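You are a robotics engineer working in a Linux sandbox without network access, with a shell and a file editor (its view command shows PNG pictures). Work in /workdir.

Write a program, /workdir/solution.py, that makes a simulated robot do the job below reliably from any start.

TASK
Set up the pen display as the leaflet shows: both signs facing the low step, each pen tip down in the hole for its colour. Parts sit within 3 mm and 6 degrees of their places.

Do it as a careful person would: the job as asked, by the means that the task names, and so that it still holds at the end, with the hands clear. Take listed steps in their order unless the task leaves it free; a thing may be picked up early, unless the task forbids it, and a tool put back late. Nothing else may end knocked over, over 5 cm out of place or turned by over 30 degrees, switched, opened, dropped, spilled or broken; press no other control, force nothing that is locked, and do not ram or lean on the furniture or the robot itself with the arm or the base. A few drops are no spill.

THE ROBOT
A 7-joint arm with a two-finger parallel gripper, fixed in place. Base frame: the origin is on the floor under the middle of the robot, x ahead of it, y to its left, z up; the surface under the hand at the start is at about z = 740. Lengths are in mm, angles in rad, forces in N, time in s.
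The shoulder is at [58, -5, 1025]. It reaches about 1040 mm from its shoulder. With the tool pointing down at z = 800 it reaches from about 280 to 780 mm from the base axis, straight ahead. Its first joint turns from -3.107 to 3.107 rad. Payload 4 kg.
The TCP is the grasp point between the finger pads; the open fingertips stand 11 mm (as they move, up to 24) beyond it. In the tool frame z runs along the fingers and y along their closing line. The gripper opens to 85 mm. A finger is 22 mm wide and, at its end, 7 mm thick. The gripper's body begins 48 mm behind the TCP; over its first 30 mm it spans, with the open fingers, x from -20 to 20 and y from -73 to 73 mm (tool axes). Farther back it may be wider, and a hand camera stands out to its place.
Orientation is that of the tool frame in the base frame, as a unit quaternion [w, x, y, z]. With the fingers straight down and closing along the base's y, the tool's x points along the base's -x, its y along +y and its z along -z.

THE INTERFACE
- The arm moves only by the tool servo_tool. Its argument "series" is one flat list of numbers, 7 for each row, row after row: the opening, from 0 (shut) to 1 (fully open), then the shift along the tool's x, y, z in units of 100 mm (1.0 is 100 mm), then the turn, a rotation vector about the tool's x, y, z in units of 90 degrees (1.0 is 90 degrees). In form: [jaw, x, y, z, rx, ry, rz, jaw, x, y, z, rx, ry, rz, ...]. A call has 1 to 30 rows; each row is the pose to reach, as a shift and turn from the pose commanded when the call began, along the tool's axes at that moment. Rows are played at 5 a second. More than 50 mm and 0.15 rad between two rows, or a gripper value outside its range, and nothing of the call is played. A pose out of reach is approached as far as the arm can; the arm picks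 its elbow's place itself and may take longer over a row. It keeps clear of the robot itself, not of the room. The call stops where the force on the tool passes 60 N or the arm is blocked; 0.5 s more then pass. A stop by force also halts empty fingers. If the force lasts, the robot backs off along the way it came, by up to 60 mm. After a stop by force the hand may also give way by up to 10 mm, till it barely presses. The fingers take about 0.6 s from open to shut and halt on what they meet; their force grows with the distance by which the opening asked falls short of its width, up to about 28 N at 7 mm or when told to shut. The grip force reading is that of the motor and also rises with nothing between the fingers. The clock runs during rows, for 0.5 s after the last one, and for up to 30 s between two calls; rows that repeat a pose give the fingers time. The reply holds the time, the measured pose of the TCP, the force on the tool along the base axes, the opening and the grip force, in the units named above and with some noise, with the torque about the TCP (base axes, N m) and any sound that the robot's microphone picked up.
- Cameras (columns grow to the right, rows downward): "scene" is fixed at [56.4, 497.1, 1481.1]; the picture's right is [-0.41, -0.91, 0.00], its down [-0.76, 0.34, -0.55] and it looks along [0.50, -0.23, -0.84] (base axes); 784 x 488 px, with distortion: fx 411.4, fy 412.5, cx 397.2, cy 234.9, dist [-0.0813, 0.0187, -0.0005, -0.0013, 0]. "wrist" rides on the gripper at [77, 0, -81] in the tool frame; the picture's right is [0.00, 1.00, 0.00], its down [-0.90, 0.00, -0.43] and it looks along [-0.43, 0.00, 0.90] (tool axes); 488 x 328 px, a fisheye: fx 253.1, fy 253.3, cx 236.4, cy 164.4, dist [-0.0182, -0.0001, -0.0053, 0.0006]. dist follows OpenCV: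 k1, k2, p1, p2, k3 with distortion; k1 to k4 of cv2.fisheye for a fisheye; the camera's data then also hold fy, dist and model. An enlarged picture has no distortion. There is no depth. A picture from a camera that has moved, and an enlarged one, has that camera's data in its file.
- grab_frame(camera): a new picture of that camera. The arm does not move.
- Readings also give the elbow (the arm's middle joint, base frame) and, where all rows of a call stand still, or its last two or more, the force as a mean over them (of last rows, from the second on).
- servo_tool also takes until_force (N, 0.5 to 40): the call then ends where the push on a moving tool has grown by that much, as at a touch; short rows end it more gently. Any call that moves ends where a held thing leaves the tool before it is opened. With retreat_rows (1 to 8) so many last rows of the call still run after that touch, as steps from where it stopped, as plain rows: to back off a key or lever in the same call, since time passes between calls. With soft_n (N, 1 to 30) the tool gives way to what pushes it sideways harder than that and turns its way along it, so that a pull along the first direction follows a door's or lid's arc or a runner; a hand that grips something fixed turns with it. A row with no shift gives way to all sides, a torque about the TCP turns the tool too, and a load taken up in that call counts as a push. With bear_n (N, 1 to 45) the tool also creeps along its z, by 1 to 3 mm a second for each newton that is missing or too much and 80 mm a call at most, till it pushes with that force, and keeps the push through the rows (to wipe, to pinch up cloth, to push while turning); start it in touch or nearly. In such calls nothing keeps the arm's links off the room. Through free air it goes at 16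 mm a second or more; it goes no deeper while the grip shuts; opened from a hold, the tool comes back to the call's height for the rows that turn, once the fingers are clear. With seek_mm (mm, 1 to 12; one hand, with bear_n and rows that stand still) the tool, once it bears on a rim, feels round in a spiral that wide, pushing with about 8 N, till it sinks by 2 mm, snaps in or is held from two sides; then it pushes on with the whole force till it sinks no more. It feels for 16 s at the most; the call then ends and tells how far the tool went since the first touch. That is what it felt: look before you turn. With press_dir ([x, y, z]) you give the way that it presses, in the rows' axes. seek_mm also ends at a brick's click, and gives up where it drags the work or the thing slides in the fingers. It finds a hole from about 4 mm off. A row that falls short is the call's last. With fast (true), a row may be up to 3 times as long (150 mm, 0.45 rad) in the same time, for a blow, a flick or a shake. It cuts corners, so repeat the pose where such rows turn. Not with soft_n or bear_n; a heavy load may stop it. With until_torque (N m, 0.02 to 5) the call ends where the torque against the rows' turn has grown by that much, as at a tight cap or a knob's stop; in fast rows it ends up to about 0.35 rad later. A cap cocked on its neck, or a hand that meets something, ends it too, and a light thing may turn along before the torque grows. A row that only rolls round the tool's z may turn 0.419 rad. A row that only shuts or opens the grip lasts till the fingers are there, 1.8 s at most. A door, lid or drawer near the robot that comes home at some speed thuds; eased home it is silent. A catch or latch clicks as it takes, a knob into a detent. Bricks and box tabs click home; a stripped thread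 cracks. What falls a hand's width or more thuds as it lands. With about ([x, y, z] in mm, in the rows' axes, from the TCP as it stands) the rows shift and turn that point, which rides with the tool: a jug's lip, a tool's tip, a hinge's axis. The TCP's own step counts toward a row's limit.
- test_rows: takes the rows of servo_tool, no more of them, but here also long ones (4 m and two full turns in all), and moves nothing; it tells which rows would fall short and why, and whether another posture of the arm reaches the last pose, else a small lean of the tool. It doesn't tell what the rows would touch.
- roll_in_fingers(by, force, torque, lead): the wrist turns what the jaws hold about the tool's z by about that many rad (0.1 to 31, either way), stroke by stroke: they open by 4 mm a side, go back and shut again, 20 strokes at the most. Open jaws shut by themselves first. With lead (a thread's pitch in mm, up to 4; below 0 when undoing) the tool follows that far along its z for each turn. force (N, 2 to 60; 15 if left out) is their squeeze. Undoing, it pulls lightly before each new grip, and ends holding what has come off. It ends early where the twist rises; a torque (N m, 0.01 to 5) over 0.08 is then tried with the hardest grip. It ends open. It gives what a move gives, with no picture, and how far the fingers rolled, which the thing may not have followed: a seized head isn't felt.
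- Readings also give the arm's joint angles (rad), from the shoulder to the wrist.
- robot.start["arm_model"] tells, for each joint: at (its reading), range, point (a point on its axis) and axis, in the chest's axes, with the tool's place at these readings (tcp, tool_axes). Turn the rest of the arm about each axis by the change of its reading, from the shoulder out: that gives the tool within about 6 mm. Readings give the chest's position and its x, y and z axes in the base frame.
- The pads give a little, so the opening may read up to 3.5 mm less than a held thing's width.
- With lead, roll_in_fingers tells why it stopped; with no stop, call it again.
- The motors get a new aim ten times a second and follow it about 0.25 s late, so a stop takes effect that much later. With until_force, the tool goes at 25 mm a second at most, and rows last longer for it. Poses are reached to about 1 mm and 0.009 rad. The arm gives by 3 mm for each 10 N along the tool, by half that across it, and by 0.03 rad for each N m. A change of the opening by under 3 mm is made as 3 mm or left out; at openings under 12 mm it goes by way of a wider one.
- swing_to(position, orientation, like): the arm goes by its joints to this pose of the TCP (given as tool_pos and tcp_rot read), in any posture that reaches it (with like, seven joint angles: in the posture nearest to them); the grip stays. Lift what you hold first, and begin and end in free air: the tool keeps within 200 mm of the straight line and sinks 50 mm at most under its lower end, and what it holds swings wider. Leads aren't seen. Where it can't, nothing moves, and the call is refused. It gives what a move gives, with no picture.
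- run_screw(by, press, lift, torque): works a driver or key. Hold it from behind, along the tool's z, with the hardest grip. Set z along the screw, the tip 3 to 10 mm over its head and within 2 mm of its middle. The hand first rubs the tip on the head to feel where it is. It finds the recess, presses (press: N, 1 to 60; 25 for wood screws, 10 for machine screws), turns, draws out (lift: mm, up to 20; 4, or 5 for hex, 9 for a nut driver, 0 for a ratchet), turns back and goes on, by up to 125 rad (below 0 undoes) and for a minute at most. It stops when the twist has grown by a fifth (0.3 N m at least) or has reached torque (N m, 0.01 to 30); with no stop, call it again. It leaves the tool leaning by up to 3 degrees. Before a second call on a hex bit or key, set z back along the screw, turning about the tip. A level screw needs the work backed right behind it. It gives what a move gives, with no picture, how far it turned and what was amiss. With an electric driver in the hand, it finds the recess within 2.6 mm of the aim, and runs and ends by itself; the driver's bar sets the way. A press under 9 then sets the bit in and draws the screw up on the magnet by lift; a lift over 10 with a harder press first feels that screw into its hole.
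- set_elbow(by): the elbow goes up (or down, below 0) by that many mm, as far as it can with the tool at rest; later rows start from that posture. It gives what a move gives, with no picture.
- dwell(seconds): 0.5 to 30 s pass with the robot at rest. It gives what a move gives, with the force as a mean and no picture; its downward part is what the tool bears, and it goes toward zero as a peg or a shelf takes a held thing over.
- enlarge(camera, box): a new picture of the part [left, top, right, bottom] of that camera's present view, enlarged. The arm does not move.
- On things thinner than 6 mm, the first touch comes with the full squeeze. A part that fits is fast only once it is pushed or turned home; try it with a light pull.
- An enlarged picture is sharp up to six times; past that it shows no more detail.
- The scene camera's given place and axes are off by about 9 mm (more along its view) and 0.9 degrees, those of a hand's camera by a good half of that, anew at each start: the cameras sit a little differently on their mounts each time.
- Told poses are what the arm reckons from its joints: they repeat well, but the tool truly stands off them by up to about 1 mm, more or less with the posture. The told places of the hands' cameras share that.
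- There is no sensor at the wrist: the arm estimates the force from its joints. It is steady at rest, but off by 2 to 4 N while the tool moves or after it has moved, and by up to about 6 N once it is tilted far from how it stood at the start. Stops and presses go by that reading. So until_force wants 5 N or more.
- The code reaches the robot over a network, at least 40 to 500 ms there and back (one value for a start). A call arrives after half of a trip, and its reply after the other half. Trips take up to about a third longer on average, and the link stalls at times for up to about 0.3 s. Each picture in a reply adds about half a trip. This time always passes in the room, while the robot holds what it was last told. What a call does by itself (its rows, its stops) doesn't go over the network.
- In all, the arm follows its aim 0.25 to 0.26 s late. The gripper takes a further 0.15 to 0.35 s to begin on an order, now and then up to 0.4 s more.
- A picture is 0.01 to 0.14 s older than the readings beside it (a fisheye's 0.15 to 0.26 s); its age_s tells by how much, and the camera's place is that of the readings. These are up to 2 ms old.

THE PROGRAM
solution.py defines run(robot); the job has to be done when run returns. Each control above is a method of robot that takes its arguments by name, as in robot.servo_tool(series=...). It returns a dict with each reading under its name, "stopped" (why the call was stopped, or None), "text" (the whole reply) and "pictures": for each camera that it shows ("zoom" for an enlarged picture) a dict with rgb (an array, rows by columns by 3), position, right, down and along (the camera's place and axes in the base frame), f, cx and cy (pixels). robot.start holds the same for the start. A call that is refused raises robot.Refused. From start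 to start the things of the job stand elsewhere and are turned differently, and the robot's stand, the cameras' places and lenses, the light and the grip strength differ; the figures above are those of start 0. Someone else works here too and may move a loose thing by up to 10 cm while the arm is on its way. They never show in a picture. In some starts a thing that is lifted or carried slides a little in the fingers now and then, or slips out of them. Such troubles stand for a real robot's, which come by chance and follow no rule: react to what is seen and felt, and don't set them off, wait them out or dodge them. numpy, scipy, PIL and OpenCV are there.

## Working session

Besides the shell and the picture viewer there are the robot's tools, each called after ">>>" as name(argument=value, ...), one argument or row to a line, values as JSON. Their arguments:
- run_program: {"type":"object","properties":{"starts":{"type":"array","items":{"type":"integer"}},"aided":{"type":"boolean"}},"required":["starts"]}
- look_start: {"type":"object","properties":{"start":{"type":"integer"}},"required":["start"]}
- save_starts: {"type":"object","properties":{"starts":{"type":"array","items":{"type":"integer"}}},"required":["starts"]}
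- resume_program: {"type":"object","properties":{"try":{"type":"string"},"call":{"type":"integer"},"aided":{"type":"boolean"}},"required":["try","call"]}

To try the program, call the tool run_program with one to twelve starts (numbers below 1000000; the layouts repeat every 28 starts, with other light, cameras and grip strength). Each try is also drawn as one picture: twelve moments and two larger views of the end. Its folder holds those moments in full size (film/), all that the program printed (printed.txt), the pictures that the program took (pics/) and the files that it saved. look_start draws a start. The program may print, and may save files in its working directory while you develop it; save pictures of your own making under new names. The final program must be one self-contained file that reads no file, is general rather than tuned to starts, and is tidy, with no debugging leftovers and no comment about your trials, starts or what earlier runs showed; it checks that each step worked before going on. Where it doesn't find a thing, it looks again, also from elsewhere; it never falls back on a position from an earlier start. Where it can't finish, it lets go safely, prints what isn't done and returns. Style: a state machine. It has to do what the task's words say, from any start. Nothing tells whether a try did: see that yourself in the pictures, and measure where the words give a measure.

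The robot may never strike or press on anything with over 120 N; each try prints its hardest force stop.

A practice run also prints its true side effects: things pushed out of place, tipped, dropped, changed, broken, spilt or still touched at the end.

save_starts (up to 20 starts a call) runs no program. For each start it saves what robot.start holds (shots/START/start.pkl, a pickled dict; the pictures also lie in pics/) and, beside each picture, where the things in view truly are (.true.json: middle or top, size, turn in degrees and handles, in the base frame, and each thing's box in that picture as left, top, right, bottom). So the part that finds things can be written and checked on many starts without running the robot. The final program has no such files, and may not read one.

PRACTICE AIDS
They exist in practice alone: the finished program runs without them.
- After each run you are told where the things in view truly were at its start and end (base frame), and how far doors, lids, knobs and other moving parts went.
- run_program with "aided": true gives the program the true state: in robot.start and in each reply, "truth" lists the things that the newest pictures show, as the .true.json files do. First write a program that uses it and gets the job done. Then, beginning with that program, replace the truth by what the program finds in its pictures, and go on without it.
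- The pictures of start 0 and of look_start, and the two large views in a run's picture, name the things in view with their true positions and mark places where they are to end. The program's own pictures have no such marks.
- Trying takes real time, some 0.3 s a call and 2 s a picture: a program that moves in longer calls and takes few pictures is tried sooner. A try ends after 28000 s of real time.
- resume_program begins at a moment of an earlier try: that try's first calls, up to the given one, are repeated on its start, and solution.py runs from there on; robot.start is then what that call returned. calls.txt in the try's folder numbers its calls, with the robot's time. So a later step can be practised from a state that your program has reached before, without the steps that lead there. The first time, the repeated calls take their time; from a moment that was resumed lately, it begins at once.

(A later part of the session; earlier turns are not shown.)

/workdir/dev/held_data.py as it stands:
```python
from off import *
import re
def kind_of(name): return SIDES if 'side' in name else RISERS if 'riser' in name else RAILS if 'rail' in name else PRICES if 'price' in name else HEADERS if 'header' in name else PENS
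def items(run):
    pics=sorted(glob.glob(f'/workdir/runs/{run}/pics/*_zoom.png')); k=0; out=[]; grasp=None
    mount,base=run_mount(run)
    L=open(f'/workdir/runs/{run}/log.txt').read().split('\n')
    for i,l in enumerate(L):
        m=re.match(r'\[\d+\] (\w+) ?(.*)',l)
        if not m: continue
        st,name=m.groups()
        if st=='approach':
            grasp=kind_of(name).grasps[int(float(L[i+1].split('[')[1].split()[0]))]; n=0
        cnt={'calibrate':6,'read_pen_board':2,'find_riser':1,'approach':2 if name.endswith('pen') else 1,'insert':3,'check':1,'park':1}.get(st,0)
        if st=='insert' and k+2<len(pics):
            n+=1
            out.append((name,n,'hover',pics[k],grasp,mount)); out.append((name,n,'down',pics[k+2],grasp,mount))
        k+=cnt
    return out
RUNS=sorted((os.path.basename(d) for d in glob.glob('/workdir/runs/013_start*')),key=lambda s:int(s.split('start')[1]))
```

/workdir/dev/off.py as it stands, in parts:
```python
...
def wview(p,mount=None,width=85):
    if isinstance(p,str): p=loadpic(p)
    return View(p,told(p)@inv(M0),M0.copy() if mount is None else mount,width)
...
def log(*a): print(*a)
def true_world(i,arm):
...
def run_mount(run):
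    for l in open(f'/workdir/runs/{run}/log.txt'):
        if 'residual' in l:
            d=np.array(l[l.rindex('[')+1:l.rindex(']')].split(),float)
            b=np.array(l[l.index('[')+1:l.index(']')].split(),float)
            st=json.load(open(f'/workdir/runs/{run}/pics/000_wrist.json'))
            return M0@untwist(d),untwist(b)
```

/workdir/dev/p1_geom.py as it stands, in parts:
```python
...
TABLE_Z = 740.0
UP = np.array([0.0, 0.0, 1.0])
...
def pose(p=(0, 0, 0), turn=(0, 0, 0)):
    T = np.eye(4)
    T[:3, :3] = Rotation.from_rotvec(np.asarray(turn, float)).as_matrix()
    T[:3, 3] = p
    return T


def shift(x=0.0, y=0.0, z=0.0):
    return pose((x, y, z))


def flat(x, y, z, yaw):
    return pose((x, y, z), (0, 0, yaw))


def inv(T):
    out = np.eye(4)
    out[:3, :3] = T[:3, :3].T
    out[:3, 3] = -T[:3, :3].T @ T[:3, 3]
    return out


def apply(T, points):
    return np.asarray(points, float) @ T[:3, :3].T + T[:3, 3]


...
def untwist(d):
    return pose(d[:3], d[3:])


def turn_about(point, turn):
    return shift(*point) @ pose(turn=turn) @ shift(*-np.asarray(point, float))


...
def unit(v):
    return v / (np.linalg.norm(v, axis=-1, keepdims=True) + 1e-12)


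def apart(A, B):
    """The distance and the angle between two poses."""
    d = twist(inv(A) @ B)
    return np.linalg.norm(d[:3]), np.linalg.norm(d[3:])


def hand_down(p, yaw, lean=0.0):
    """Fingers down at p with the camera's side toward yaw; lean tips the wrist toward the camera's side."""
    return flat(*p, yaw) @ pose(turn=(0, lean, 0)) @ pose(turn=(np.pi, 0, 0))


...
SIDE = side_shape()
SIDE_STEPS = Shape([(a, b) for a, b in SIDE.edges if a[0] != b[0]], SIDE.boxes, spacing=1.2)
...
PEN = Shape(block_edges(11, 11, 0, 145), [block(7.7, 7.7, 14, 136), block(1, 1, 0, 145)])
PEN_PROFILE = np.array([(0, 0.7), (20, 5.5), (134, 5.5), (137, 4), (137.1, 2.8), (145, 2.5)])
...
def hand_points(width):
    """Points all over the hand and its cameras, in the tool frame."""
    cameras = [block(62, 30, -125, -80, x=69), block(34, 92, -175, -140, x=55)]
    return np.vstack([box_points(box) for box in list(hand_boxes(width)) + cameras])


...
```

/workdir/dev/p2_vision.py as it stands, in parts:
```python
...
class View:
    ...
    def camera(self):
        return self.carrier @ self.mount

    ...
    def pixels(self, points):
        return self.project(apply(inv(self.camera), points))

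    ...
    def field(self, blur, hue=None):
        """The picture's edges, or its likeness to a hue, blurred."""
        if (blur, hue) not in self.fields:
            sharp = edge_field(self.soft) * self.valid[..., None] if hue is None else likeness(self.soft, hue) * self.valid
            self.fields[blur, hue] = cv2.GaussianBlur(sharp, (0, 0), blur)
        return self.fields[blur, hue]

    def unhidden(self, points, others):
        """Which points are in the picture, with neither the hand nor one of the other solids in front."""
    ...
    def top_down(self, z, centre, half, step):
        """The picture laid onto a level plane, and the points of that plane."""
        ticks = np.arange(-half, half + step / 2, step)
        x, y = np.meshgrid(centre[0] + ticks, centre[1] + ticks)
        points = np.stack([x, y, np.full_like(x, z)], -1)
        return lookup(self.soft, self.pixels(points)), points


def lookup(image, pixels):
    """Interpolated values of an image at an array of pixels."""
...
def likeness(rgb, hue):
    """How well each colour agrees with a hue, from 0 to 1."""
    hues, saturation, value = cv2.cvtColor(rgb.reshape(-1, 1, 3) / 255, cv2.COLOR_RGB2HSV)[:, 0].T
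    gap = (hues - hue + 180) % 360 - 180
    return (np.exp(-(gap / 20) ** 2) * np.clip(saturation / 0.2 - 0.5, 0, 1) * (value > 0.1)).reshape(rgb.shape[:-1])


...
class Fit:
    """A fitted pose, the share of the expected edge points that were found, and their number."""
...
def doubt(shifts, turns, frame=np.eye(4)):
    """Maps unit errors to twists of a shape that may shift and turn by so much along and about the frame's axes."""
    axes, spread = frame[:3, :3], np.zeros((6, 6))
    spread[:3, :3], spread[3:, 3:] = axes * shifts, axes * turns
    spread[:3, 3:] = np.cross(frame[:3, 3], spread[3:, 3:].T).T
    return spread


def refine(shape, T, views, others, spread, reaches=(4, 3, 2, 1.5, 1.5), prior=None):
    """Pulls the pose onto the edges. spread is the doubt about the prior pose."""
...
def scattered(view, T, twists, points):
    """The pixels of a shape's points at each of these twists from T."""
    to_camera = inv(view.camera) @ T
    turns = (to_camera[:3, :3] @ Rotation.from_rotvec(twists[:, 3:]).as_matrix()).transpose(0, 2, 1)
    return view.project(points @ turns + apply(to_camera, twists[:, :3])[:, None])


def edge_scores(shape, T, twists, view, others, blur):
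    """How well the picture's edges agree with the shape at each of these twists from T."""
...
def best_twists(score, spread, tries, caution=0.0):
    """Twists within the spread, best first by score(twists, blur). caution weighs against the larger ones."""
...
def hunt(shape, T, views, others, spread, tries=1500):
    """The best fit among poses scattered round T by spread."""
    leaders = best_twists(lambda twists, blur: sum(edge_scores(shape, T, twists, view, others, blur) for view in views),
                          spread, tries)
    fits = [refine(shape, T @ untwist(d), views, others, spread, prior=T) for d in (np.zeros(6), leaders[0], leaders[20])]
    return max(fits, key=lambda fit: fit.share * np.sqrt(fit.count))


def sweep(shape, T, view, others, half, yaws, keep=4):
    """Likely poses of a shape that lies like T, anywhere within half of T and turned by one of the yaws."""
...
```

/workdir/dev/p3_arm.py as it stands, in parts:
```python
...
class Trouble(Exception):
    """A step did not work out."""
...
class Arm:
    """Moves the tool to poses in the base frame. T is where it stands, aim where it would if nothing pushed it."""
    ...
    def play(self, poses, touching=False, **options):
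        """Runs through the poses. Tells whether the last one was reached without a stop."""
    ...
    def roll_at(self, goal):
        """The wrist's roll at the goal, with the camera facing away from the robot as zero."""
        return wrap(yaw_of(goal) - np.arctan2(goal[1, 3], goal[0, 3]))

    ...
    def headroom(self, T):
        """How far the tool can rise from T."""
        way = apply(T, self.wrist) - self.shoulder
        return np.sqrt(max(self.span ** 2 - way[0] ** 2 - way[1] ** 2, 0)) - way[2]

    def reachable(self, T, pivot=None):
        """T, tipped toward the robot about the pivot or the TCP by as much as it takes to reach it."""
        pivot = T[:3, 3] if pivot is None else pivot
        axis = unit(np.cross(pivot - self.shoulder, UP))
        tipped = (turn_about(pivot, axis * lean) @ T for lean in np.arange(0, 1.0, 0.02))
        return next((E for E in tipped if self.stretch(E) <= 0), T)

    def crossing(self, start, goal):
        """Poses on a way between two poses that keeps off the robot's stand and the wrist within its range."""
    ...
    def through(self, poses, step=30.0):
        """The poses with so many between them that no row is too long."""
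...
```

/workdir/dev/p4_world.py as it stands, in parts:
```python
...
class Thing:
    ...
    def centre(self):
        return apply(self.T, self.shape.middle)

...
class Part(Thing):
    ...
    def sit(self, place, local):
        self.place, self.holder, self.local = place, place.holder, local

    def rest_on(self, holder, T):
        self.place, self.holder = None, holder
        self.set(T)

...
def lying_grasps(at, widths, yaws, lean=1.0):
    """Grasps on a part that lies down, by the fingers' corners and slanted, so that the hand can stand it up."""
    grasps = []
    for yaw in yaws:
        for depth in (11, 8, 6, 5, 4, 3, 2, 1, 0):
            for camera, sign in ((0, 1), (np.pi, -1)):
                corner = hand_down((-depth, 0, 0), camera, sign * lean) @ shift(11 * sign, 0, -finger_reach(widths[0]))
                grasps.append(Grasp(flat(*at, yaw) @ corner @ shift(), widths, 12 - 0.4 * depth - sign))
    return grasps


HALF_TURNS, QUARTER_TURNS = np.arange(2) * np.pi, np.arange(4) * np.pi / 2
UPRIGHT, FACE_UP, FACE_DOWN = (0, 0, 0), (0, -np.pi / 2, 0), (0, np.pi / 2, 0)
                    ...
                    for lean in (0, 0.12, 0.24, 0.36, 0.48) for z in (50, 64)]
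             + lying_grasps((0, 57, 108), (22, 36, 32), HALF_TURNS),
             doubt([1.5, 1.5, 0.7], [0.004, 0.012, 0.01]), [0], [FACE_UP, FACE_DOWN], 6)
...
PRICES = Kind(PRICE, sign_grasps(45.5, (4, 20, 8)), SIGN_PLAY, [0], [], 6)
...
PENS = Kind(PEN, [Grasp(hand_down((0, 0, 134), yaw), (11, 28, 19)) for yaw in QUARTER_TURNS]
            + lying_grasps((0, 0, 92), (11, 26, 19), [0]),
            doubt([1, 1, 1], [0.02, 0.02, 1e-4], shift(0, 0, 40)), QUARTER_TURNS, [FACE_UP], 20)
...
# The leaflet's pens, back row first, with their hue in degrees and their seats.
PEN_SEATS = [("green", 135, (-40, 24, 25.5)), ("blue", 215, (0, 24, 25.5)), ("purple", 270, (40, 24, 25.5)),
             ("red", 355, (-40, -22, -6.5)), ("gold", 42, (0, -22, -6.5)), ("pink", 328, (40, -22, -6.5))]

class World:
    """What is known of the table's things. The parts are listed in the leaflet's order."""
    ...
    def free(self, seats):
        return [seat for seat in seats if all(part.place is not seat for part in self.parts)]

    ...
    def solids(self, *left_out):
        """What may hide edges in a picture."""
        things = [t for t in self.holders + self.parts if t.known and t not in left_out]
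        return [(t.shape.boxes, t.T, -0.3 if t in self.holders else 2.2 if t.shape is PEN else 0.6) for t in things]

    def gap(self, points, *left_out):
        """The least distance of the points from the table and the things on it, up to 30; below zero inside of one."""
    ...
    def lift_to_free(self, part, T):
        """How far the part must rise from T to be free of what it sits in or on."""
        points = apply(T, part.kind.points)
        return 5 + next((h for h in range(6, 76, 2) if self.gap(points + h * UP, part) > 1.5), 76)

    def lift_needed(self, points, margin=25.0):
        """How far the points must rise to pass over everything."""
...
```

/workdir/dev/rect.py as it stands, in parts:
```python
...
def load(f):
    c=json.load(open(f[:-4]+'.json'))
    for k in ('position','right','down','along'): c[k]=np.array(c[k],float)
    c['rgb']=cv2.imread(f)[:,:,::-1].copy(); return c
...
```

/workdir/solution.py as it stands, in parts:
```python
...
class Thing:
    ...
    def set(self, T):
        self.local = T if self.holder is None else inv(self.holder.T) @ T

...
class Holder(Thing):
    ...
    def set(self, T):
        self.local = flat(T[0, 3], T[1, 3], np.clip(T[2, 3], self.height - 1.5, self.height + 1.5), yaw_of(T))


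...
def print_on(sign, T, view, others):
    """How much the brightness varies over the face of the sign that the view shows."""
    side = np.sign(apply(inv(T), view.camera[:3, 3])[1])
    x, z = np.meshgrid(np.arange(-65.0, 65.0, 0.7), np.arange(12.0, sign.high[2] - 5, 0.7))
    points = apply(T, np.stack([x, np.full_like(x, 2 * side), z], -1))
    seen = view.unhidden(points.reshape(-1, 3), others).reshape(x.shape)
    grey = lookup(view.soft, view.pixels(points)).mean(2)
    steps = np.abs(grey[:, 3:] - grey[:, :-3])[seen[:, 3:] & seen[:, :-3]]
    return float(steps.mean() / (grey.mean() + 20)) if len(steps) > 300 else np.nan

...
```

```bash
cd /workdir/dev && sed -i 's/ @ corner @ shift(), widths/ @ corner, widths/; s/lying_grasps((0, 57, 108)/lying_grasps((0, 57, 116)/' p4_world.py && cat > p5_look.py <<'E'


# ---------------------------------------------------------------- finding things

ROUGH = doubt([5, 5, 8], [0.015, 0.015, 0.05])
ON_TABLE = doubt([2, 2, 0.6], [0.002, 0.002, 0.012])
ASKEW = doubt([4, 4, 4], [0.1, 0.1, 0.06])


def ranked(fits):
    return sorted(fits, key=lambda fit: -fit.share ** 2 * np.sqrt(fit.count))


def find_level(holder, shape, centre, half, views, others, spread):
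    """The best fit of a holder, dressed as shape, that lies within half of centre."""
    level, yaws = shift(*centre[:2], holder.height), np.arange(0, np.pi, 0.05)
    return ranked(refine(shape, T @ flat(0, 0, 0, flip), [view], others, spread) for view in views
                  for T in sweep(holder.outline, level, view, others, half, yaws, 6) for flip in HALF_TURNS)[0]


def fit_steps(T, view, others, tool):
    """A side in the fingers shows only its rim: the edges across it tell how it has slid, the others how it leans."""
    slides = doubt([3, 0, 5], [0, 0.08, 0], tool)[:, [0, 2, 4]]
    slide = best_twists(lambda twists, blur: edge_scores(SIDE_STEPS, T, twists, view, others, blur), slides, 6000, 0.08)[0]
    return refine(SIDE, T @ untwist(slide), [view], others, doubt([0.01, 0.5, 0.01], [0.006, 1e-4, 0.006], tool))


def pen_scores(hue, T, twists, view, others, blur):
    """By how much the hue is stronger just inside of a pen's outline than outside, at each of these twists from T."""
    heights = np.r_[0.5:24:1.5, 24:124:5, 124:145:1.5]
    radii = np.interp(heights, *PEN_PROFILE.T)[:, None]
    axis, side = heights[:, None] * UP, unit(np.cross(UP, apply(inv(T), view.camera[:3, 3])))
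    inside = np.vstack([axis + k * np.maximum(radii - 1.2, 0) * side for k in (-1, 0, 1)])
    outside = np.vstack([axis + k * (radii + 1.2) * side for k in (-1, 1)] + [z * UP for z in np.r_[-7:-1, 149:155]])
    means = []
    for points in (inside, outside):
        points = points[view.unhidden(apply(T, points), others)]
        if len(points) < 12:
            return np.zeros(len(twists))
        means.append(lookup(view.field(blur, hue), scattered(view, T, twists, points)).mean(1))
    return means[0] - means[1]


def fit_pen(hue, T, views, others, spread):
    """A pen's glitter blurs its edges, so it is fitted by its colour. The share is the colour's contrast."""
    def score(twists, blur):
        return np.mean([pen_scores(hue, T, twists, view, others, blur) for view in views], 0)

    best = best_twists(score, spread, 1500, 0.01)[:1]
    return Fit(T @ untwist(best[0]), max(float(score(best, 1.0)[0]), 0.0), 100)


def pen_colour(hue, T, views, others):
    """How well the upper end of a pen at T, where it doesn't mirror the light, agrees with the hue."""
    points = apply(T, np.arange(122.0, 145.0, 0.5)[:, None] * UP)
    colours = np.vstack([lookup(view.soft, view.pixels(points[view.unhidden(points, others)])) for view in views])
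    return float(likeness(colours, hue).mean()) if len(colours) else 0.0


def hue_patches(view, hue, z, others):
    """The larger patches of this hue, each as points at height z."""
    image, plane = view.top_down(z, view.camera[:2, 3], 560, 2.0)
    mask = likeness(image, hue) > 0.4
    mask[mask] = view.unhidden(plane[mask], others)
    count, labels = cv2.connectedComponents(cv2.morphologyEx(mask.astype(np.uint8), cv2.MORPH_CLOSE, np.ones((3, 3))))
    sizes = np.bincount(labels.ravel())
    return [plane[labels == k] for k in sorted(range(1, count), key=lambda k: -sizes[k])[:5] if sizes[k] > 80]


def lying(part, lie, x, y, z, yaw=0.0):
    """The part's pose when it lies in this way on a surface at height z, with its middle over x, y."""
    T = pose(turn=lie) @ shift(*-part.shape.middle)
    return flat(x, y, z - apply(T, part.shape.points)[:, 2].min(), yaw) @ T


def loosely(part):
    """The doubt about a part that may lean on something."""
    middle = shift(*part.shape.middle)
    return doubt([8, 5, 10], [0.08, 0.15, 1e-4], middle) if part.kind is PENS else doubt([5] * 3, [0.14] * 3, middle)


def guess_poses(part, view, centre, others):
    """Fits of a part that lies loose anywhere round centre, best first."""
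    fits = []
    if part.kind is PENS:
        for patch in hue_patches(view, part.hue, TABLE_Z + 16, others):
            along = np.linalg.svd(patch - patch.mean(0), full_matrices=False)[2][0]
            T = lying(part, FACE_UP, *patch.mean(0)[:2], TABLE_Z + 10, np.arctan2(along[1], along[0]))
            fits.append(fit_pen(part.hue, T, [view], others, 2 * loosely(part)))
        return ranked(fits)
    spots = [(centre, 260)] if part.hue is None else [(patch.mean(0), 50) for patch in
                                                      hue_patches(view, part.hue, TABLE_Z + 45, others)]
    for spot, half in spots:
        for lie in part.kind.lies:
            for z in (TABLE_Z, TABLE_Z + 20):
                for T in sweep(part.shape, lying(part, lie, *spot[:2], z), view, others, half, np.arange(0, 6.28, 0.06)):
                    fits.append(refine(part.shape, T, [view], others, ASKEW))
    return ranked(fits)


def fit_loose(part, T, views, others):
    """The part's pose near T, from close views. A pen may lie either way round."""
    if part.kind is not PENS:
        first = hunt(part.shape, T, views, others, loosely(part), 6000)
        return hunt(part.shape, first.T, views, others, 0.3 * loosely(part))
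    first = fit_pen(part.hue, T, views, others, loosely(part))
    ends = [first.T] + [first.T @ turn_about(PEN.middle, (np.pi, 0, 0))] * bool(first.T[2, 2] < 0.7)
    return ranked(fit_pen(part.hue, E, views, others, 0.35 * loosely(part)) for E in ends)[0]


def print_on(sign, view, others):
    """How much the brightness varies over the face of the sign that the view shows."""
    side = np.sign(apply(inv(sign.T), view.camera[:3, 3])[1])
    x, z = np.meshgrid(np.arange(-65.0, 65.0, 0.7), np.arange(12.0, sign.shape.high[2] - 5, 0.7))
    points = apply(sign.T, np.stack([x, np.full_like(x, 2 * side), z], -1))
    seen = view.unhidden(points.reshape(-1, 3), others).reshape(x.shape)
    grey = lookup(view.soft, view.pixels(points)).mean(2)
    steps = np.abs(grey[:, 3:] - grey[:, :-3])[seen[:, 3:] & seen[:, :-3]]
    return float(steps.mean() / (grey.mean() + 20)) if len(steps) > 300 else np.nan
E
cat > p6_move.py <<'E'


# ---------------------------------------------------------------- moving among the things

class Transfer:
    """One move of a part: the grasp, the seat that it goes to and its pose there, in the holder's frame."""

    def __init__(self, grasp, seat, seated, cost):
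        self.grasp, self.seat, self.seated, self.cost = grasp, seat, seated, cost

    @property
    def T(self):
        return self.seat.holder.T @ self.seated


class Mover:
    """Chooses poses and ways for the hand that keep clear of the things and within the arm's reach."""

    def __init__(self, arm, world):
        self.arm, self.world = arm, world

    def body(self):
        """Points all over the hand and what it holds, in the tool frame."""
        held = [apply(part.local, part.kind.points - sag * UP) for part in self.world.parts
                if part.holder is self.arm for sag in (0, part.kind.droop)]
        return np.vstack([hand_points(self.arm.width)[::3]] + held)

    def rising(self, T, height):
        """The way up from T: straight as far as the arm reaches, then tipping."""
        return [T, shift(0, 0, np.clip(self.arm.headroom(T), 0, max(height, 0))) @ T,
                self.arm.reachable(shift(0, 0, max(height, 0)) @ T)]

    def sinking(self, T):
        """The way down to T from the hand's present height."""
        return self.rising(T, self.arm.aim[2, 3] - T[2, 3])[::-1]

    def above(self, T, least, margin):
        """T raised until the hand is over all that stands within margin of it."""
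        return self.rising(T, max(least, self.world.lift_needed(apply(T, self.body()), margin)))[-1]

    def vantage(self, target, yaw, distance):
        """A pose from which the hand camera has the target in the clear part of its picture."""
        target, body = np.asarray(target, float), self.body()
        for far in distance + 30 * np.arange(8):
            T = self.arm.reachable(hand_down(target + (far - 81) * UP, yaw) @ shift(0.27 * far - 77), target)
            if self.world.gap(apply(T, body)) > 20:
                break
        return T

    def way_to(self, goal):
        """Poses on the way to the goal: straight if that is free, else over the things between."""
        arm, world, body = self.arm, self.world, self.body()
        path = arm.crossing(arm.aim, goal)
        if all(world.gap(apply(T, body)) >= 30 and arm.stretch(T) < 2 for T in path):
            return path
        level = max(T[2, 3] + max(world.lift_needed(apply(T, body)), 0) for T in path)
        for height in level + np.array([0, 20, 40, 70]):
            across = [arm.reachable(shift(0, 0, height - T[2, 3]) @ T) for T in path]
            if all(world.gap(apply(T, body)) >= 14 for T in across):
                break
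        log("  way", round(min(world.gap(apply(T, body)) for T in across), 1), "level", round(height))  #dbg
        return self.rising(arm.aim, height - arm.aim[2, 3]) + across + self.rising(goal, height - goal[2, 3])[::-1]

    def travel(self, goal):
        for _ in range(2):
            if not self.arm.play(self.arm.through(self.way_to(goal)) + [goal] * 2):
                log("  travel stop", self.arm.reply["stopped"], self.arm.joints)  #dbg
                if np.linalg.norm(self.arm.force) > 15:
                    raise Trouble("the hand met something on its way")
            distance, angle = apart(goal, self.arm.T)
            if distance < 5 and angle < 0.04:
                return
            log("  travel miss", distance, angle, self.arm.reply["stopped"], self.arm.joints)  #dbg
        raise Trouble("the hand did not get there")

    def best_transfer(self, part, T, seat):
        """The move from T to the seat that leaves the hand the most room and reach; None if there is none."""
        arm, world, best = self.arm, self.world, None
        lift = world.lift_to_free(part, T)
        for grasp in part.kind.grasps:
            pick = T @ grasp.T
            if pick[2, 2] > -0.45 or (best and grasp.cost > best.cost):
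                continue
            taking, leaving = hand_points(grasp.opening), hand_points(grasp.parting)
            pick_gap = min(world.gap(apply(pick @ shift(0, 0, -h), taking), part) for h in (0, 15, 35, 60))
            for spin in part.kind.spins if pick_gap > 0 else ():
                seated = seat.local @ flat(0, 0, 0, spin)
                place = seat.holder.T @ seated @ grasp.T
                stretch = max(arm.stretch(shift(0, 0, lift) @ pick), arm.stretch(shift(0, 0, seat.sink + 8) @ place))
                if stretch > 7:
                    continue
                place_gap = min(world.gap(apply(shift(0, 0, h) @ place, leaving), part) for h in (0, 20, 45))
                rolls = np.abs([arm.roll_at(pick), arm.roll_at(place), arm.roll_at(pick) - arm.roll_at(place)])
                cost = (grasp.cost + 0.3 * max(stretch + 5, 0) + max(2 - pick_gap, 0) + max(2 - place_gap, 0)
                        + 0.1 * rolls.sum() + 2 * np.maximum(rolls[:2] - 2.7, 0).sum() + 3 * (1 + (seated @ grasp.T)[1, 0]))
                if place_gap > -50 * seat.tilt and (best is None or cost < best.cost):
                    best = Transfer(grasp, seat, seated, cost)
                    best.info = np.array([part.kind.grasps.index(grasp), spin, pick_gap, place_gap, stretch, lift]).round(1)  #dbg
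        return best

    def plan(self, part):
        """The part's next move: to its seat or, where no grasp serves at both ends, to a rest for a new grasp."""
        direct = self.best_transfer(part, part.T, part.seat)
        if direct:
            return direct
        rests = [rest for rest in self.world.free(self.world.rests[part.kind]) if self.best_transfer(part, rest.T, part.seat)]
        transfers = [transfer for transfer in (self.best_transfer(part, part.T, rest) for rest in rests) if transfer]
        if not transfers:
            raise Trouble("no grasp takes it from where it lies to its place")
        return min(transfers, key=lambda transfer: transfer.cost)
E
cat > plan_test.py <<'E'
from off import *
import off
class R: pass
for i in map(int,sys.argv[1:]) if len(sys.argv)>1 else range(28):
    r=R(); r.start=pickle.load(open(f'/workdir/shots/{i}/start.pkl','rb'))
    A=Arm(r); W=true_world(i,A)
    M=Mover(A,W); notes=[]
    off.log=lambda *a: None
    def go(goal,tag):
        p=A.through(M.way_to(goal)); b=M.body()
        g=min(W.gap(apply(T,b)) for T in p); st=max(A.stretch(T) for T in p)
        g0=min(W.gap(apply(T,b)) for T in (p[0],p[-1]))
        lean=max(np.arccos(-T[2,2]) for T in p)
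        if g<min(8,g0-1) or st>3 or lean>0.7: notes.append(f'{tag} gap {g:.0f} st {st:.0f} lean {lean:.1f}')
        A.T=A.aim=goal; A.joints[6]=A.roll_at(goal)
    t0=time.time()
    for p in W.parts:
      while not p.done:
        t=M.plan(p); info=t.info; g=t.grasp.T
        if t.seat is not p.seat or info[0]>1 and p.kind is not PENS or info[2]<1 or (info[3]<1 and p.kind is not PRICES) or info[4]>-5: notes.append(f'{p.name} {info}')
        A.width=t.grasp.opening
        go(M.above(p.T@g,50,60),p.name+' appr')
        A.T=A.aim=p.T@g; p.rest_on(A,p.T); A.width=t.grasp.width; A.T=A.aim=shift(0,0,info[5])@A.T
        go(M.above(shift(0,0,t.seat.sink+8)@t.T@inv(p.local),15,25),p.name+' carry')
        A.T=A.aim=t.T@g; p.sit(t.seat,t.seated); A.T=A.aim=M.rising(A.T@shift(0,0,-30),30)[-1]
    if notes: print(i,round(time.time()-t0),notes)
E
python3 plan_test.py
```

```text
1 7 ['left side [ 0.   0.  15.  26.2 -1.7 21. ]', 'right side [  2.    0.   25.2  25.1 -25.7  21. ]', 'header sign [20.   0.  16.2  1.5 -4.9 15. ]', 'green pen [ 1.   3.1 11.3  3.  -2.4 47. ]', 'red pen [ 1.   3.1 11.3 17.  -1.6 47. ]']
2 7 ['left side [ 2.   0.  15.  25.1 -6.2 21. ]', 'right side [ 6.   0.  24.  23.9 -2.4 21. ]']
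10 8 ['right side [  2.    0.   25.2  25.1 -10.4  21. ]']
13 7 ['header sign [ 9.   0.  15.8 30.  -6.  15. ]']
14 8 ['left side [  2.    0.   15.   25.1 -16.4  21. ]', 'right side [ 4.   0.  24.4 24.3 -6.1 21. ]']
15 9 ['right side [  4.    0.   24.4  24.3 -20.1  21. ]']
23 9 ['header sign [  3.    0.   16.5  30.  -11.8  15. ]']/workdir/dev/plan_test.py:13: RuntimeWarning: invalid value encountered in arccos
  lean=max(np.arccos(-T[2,2]) for T in p)
```

```bash
cd /workdir/dev && cat > t.py <<'E'
from held_data import *
class A: T=np.eye(4)
def lean_colour(hue,T,views,others,pivot):
    return max(pen_colour(hue,T@turn_about((0,0,pivot),(a,b,0)),views,others) for a in (-.05,0,.05) for b in (-.05,0,.05))
for run in RUNS:
    pics=sorted(glob.glob(f'/workdir/runs/{run}/pics/*_zoom.png')); k=0
    mount,base=run_mount(run)
    W=World(A()); W.base.set(base)
    L=open(f'/workdir/runs/{run}/log.txt').read().split('\n'); row=[]
    for i,l in enumerate(L):
        if 'board pen board' in l: W.pen_board.set(untwist(np.array(l[l.index('[')+1:l.index(']')].split(),float)))
        m=re.match(r'\[\d+\] (\w+) ?(.*)',l)
        if not m: continue
        st,name=m.groups()
        cnt={'calibrate':6,'read_pen_board':2,'find_riser':1,'approach':2 if name.endswith('pen') else 1,'insert':3,'check':1,'park':1}.get(st,0)
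        if st=='read_pen_board':
            vs=[wview(f,mount) for f in pics[k:k+2]]
            S=[p.place for p in W.pens]
            sh=np.array([[pen_colour(p.hue,q.T,vs,W.solids(q)) for q in W.pens] for p in W.pens])
            for p,j in zip(W.pens,linear_sum_assignment(-sh)[1]): p.sit(S[j],S[j].local)
        p=next((q for q in W.parts if q.name==name),None)
        if st=='check': p.sit(p.seat,p.seat.local)
        if st in('approach','check') and p.kind is PENS:
            v=[wview(pics[k],mount,28)]; o=W.solids(p)
            sp=PENS.play*(1 if st=='approach' else 2)
            row.append(f'{name[:2]}{fit_pen(p.hue,p.T,v,o,sp).share:4.2f}/{lean_colour(p.hue,p.T,v,o,55):4.2f}')
        if st=='park':
            v=[wview(pics[k],mount,85)]
            row.append('\n   park '+' '.join(f'{p.name[:2]}{fit_pen(p.hue,p.T,v,W.solids(p),2*PENS.play).share:4.2f}/{lean_colour(p.hue,p.T,v,W.solids(p),55):4.2f}' for p in W.pens))
        k+=cnt
    print(run[9:],' '.join(row))
E
python3 t.py
```

```text
2 
3 gr0.27/0.48 gr0.33/0.30 bl0.67/0.92 bl0.73/0.83 pu0.43/0.68 pu0.47/0.58 re0.70/0.90 re0.77/0.97 go0.38/0.84 go0.69/0.82 pi0.56/0.88 pi0.63/1.00 
   park gr0.37/0.60 bl0.59/0.86 pu0.44/0.59 re0.64/0.96 go0.59/0.94 pi0.45/0.86
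4 gr0.36/0.47 gr0.58/0.83 bl0.69/0.92 bl0.85/0.97 pu0.51/0.61 pu0.53/0.71 re0.68/0.88 re0.80/0.99 go0.37/0.83 go0.73/0.96 pi0.61/0.82 pi0.64/0.88 
   park gr0.56/0.86 bl0.74/0.98 pu0.56/0.77 re0.61/1.00 go0.59/1.00 pi0.58/0.96
6 gr0.14/0.10 gr0.33/0.59 bl0.64/0.90 bl0.89/0.97 pu0.37/0.56 pu0.31/0.43 re0.44/0.46 re0.71/0.90 go0.31/0.79 go0.72/0.91 pi0.53/0.80 pi0.81/0.98 
   park gr0.51/0.80 bl0.71/0.97 pu0.37/0.63 re0.63/1.00 go0.52/1.00 pi0.51/0.94
7 gr0.24/0.44 gr0.38/0.49 bl0.64/0.83 bl0.72/0.83 pu0.48/0.75 pu0.49/0.64 re0.62/0.71 re0.71/0.92 go0.30/0.87 go0.54/0.64 pi0.66/0.91 pi0.72/0.95 
   park gr0.49/0.77 bl0.59/0.85 pu0.48/0.72 re0.63/0.99 go0.61/1.00 pi0.59/0.97
8 
9 gr0.57/0.76 gr0.60/0.71 bl0.89/0.96 bl0.91/0.96 pu0.50/0.64
10 gr0.40/0.67 gr0.33/0.54 bl0.85/0.97 bl0.66/0.93 pu0.59/0.67 pu0.38/0.53 re0.84/1.00 re0.67/0.97 go0.83/1.00 go0.73/0.97 pi0.70/0.98 pi0.73/0.97 
   park gr0.36/0.62 bl0.55/0.92 pu0.38/0.63 re0.49/0.98 go0.54/0.99 pi0.47/0.97
11 gr0.60/0.77 gr0.37/0.70 bl0.93/0.99 bl0.81/0.95 pu0.54/0.71 pu0.39/0.68 re0.86/1.00 re0.60/0.95 go0.73/0.99 go0.64/0.97 pi0.72/0.96 pi0.64/0.95 
   park gr0.46/0.76 bl0.59/0.96 pu0.42/0.73 re0.59/1.00 go0.48/0.96 pi0.47/0.90
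12 gr0.75/0.90 gr0.48/0.77 bl0.85/0.95 bl0.74/0.94 pu0.62/0.88 pu0.61/0.82 re0.90/1.00 re0.76/0.99 go0.57/0.84 go0.75/0.92 pi0.59/0.76 pi0.61/0.77 
   park gr0.51/0.93 bl0.61/0.96 pu0.46/0.87 re0.61/0.99 go0.53/0.99 pi0.50/0.92
13 gr0.66/0.83 gr0.51/0.77 bl0.84/0.92 bl0.80/0.96 pu0.47/0.76 pu0.54/0.72 re0.88/1.00 re0.69/0.92 go0.56/0.86 go0.70/0.92 pi0.66/0.86 pi0.70/0.85 
   park gr0.56/0.89 bl0.66/0.97 pu0.48/0.77 re0.63/1.00 go0.48/0.99 pi0.47/0.97
14 
```

```bash
cd /workdir/dev && python3 - <<'E'
s=open('t.py').read()
s=s.replace("            row.append(f'{name[:2]}{fit_pen","""            T=fit_pen(p.hue,p.T,v,o,sp).T
            pts=apply(T,np.arange(70.,144,0.5)[:,None]*UP); pts=pts[v[0].unhidden(pts,o)]
            h,sa,va=cv2.cvtColor(lookup(v[0].soft,v[0].pixels(pts)).reshape(-1,1,3)/255,cv2.COLOR_RGB2HSV)[:,0].T
            g=(h-p.hue+180)%360-180
            ST.setdefault(name,[]).append((np.median(g)+p.hue,np.median(sa),np.median(va)))
            if 0: row.append(f'{name[:2]}{fit_pen""").replace("for run in RUNS:","ST={}\nfor run in RUNS:").replace("if st=='park':","if 0:").replace("    print(run[9:],' '.join(row))","for k,v in ST.items(): print(k,np.percentile(v,[0,20,50,80,100],axis=0).T.round(2).tolist())")
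exec(s)
E
```

```text
green pen [[136.59, 143.07, 147.77, 151.65, 155.38], [0.23, 0.26, 0.36, 0.48, 0.6], [0.25, 0.33, 0.41, 0.48, 0.57]]
blue pen [[216.67, 218.89, 220.28, 221.05, 222.59], [0.35, 0.48, 0.52, 0.58, 0.7], [0.32, 0.37, 0.5, 0.58, 0.71]]
purple pen [[251.58, 256.09, 261.73, 268.53, 300.31], [0.25, 0.29, 0.32, 0.38, 0.43], [0.26, 0.32, 0.41, 0.52, 0.66]]
red pen [[332.73, 344.38, 350.45, 353.54, 354.91], [0.33, 0.39, 0.42, 0.56, 0.66], [0.28, 0.34, 0.6, 0.63, 0.67]]
gold pen [[29.05, 31.54, 36.95, 40.75, 44.15], [0.15, 0.28, 0.36, 0.5, 0.55], [0.29, 0.37, 0.52, 0.61, 0.65]]
pink pen [[320.49, 330.88, 335.62, 338.32, 351.11], [0.31, 0.33, 0.4, 0.44, 0.47], [0.35, 0.41, 0.63, 0.66, 0.69]]
```

```bash
cd /workdir/dev && python3 - <<'E'
s=open('p4_world.py').read()
s=s.replace('("green", 135,','("green", 147,').replace('("blue", 215,','("blue", 220,').replace('("purple", 270,','("purple", 263,').replace('("red", 355,','("red", 354,').replace('("gold", 42,','("gold", 39,').replace('("pink", 328,','("pink", 330,')
open('p4_world.py','w').write(s)
s=open('p2_vision.py').read()
s=s.replace("np.clip(saturation / 0.2 - 0.5, 0, 1)","np.clip((saturation - 0.1) / 0.3, 0, 1)")
open('p2_vision.py','w').write(s)
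s=open('t.py').read()
s=s.replace("        if st=='park':","""        if st=='approach' and p.kind is PENS:
            v=[wview(pics[k+1],mount,28)]
            for q in W.pens:
                if q.done: ABS.append((fit_pen(q.hue,home[q].T,v,W.solids(),2*PENS.play).share,q.name[:2]))
        if st=='read_pen_board': home={q:q.place for q in W.pens}; print(np.sort(np.array([[pen_colour(p.hue,q.T,vs,W.solids(q)) for q in W.pens] for p in W.pens]).diagonal()).round(2), end=' ')
        if 0:""").replace("for run in RUNS:","ABS=[]\nfor run in RUNS:").replace("/{lean_colour(p.hue,p.T,v,o,55):4.2f}","")
s+="\nprint(sorted([(round(a,2),b) for a,b in ABS])[::-1][:25],len(ABS))"
exec(s)
E
```

```text
[0.71 0.85 0.9  0.93 0.95 0.97] 2 
[0.4  0.92 0.98 0.98 0.99 0.99] 3 gr0.36 gr0.41 bl0.73 bl0.74 pu0.44 pu0.55 re0.69 re0.69 go0.31 go0.64 pi0.56 pi0.61
[0.6  0.79 0.95 0.98 0.99 1.  ] 4 gr0.57 gr0.67 bl0.76 bl0.84 pu0.54 pu0.67 re0.68 re0.75 go0.48 go0.71 pi0.63 pi0.64
[0.59 0.82 0.92 0.97 0.98 0.98] 6 gr0.19 gr0.54 bl0.72 bl0.91 pu0.45 pu0.46 re0.41 re0.65 go0.36 go0.64 pi0.49 pi0.70
[0.55 0.87 0.9  0.96 0.97 0.98] 7 gr0.34 gr0.48 bl0.72 bl0.75 pu0.56 pu0.58 re0.60 re0.65 go0.33 go0.54 pi0.66 pi0.67
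[0.18 0.89 0.94 0.98 0.98 1.  ] 8 
[0.7  0.75 0.88 0.94 0.97 0.98] 9 gr0.75 gr0.71 bl0.91 bl0.90 pu0.57
[0.43 0.53 0.85 0.88 0.94 0.99] 10 gr0.59 gr0.61 bl0.89 bl0.76 pu0.74 pu0.57 re0.85 re0.64 go0.83 go0.69 pi0.67 pi0.65
[0.22 0.24 0.79 0.88 0.98 0.98] 11 gr0.78 gr0.54 bl0.89 bl0.78 pu0.63 pu0.54 re0.86 re0.60 go0.76 go0.61 pi0.69 pi0.61
[0.35 0.89 0.92 0.96 0.98 0.99] 12 gr0.68 gr0.56 bl0.89 bl0.79 pu0.61 pu0.64 re0.89 re0.72 go0.69 go0.76 pi0.63 pi0.62
[0.41 0.88 0.91 0.95 0.97 0.97] 13 gr0.73 gr0.63 bl0.85 bl0.81 pu0.57 pu0.63 re0.83 re0.64 go0.66 go0.70 pi0.68 pi0.67
[0.78 0.94 0.95 0.96 0.97 0.98] 14 
[(0.26, 'go'), (0.25, 'bl'), (0.22, 'bl'), (0.22, 'bl'), (0.17, 'bl'), (0.16, 'go'), (0.16, 'bl'), (0.14, 'go'), (0.13, 'go'), (0.13, 'bl'), (0.13, 'bl'), (0.12, 'go'), (0.12, 'bl'), (0.11, 'go'), (0.11, 'go'), (0.08, 'go'), (0.08, 'bl'), (0.08, 'bl'), (0.08, 'bl'), (0.07, 'bl'), (0.07, 'bl'), (0.06, 'bl'), (0.06, 'bl'), (0.05, 're'), (0.05, 'bl')] 123
```

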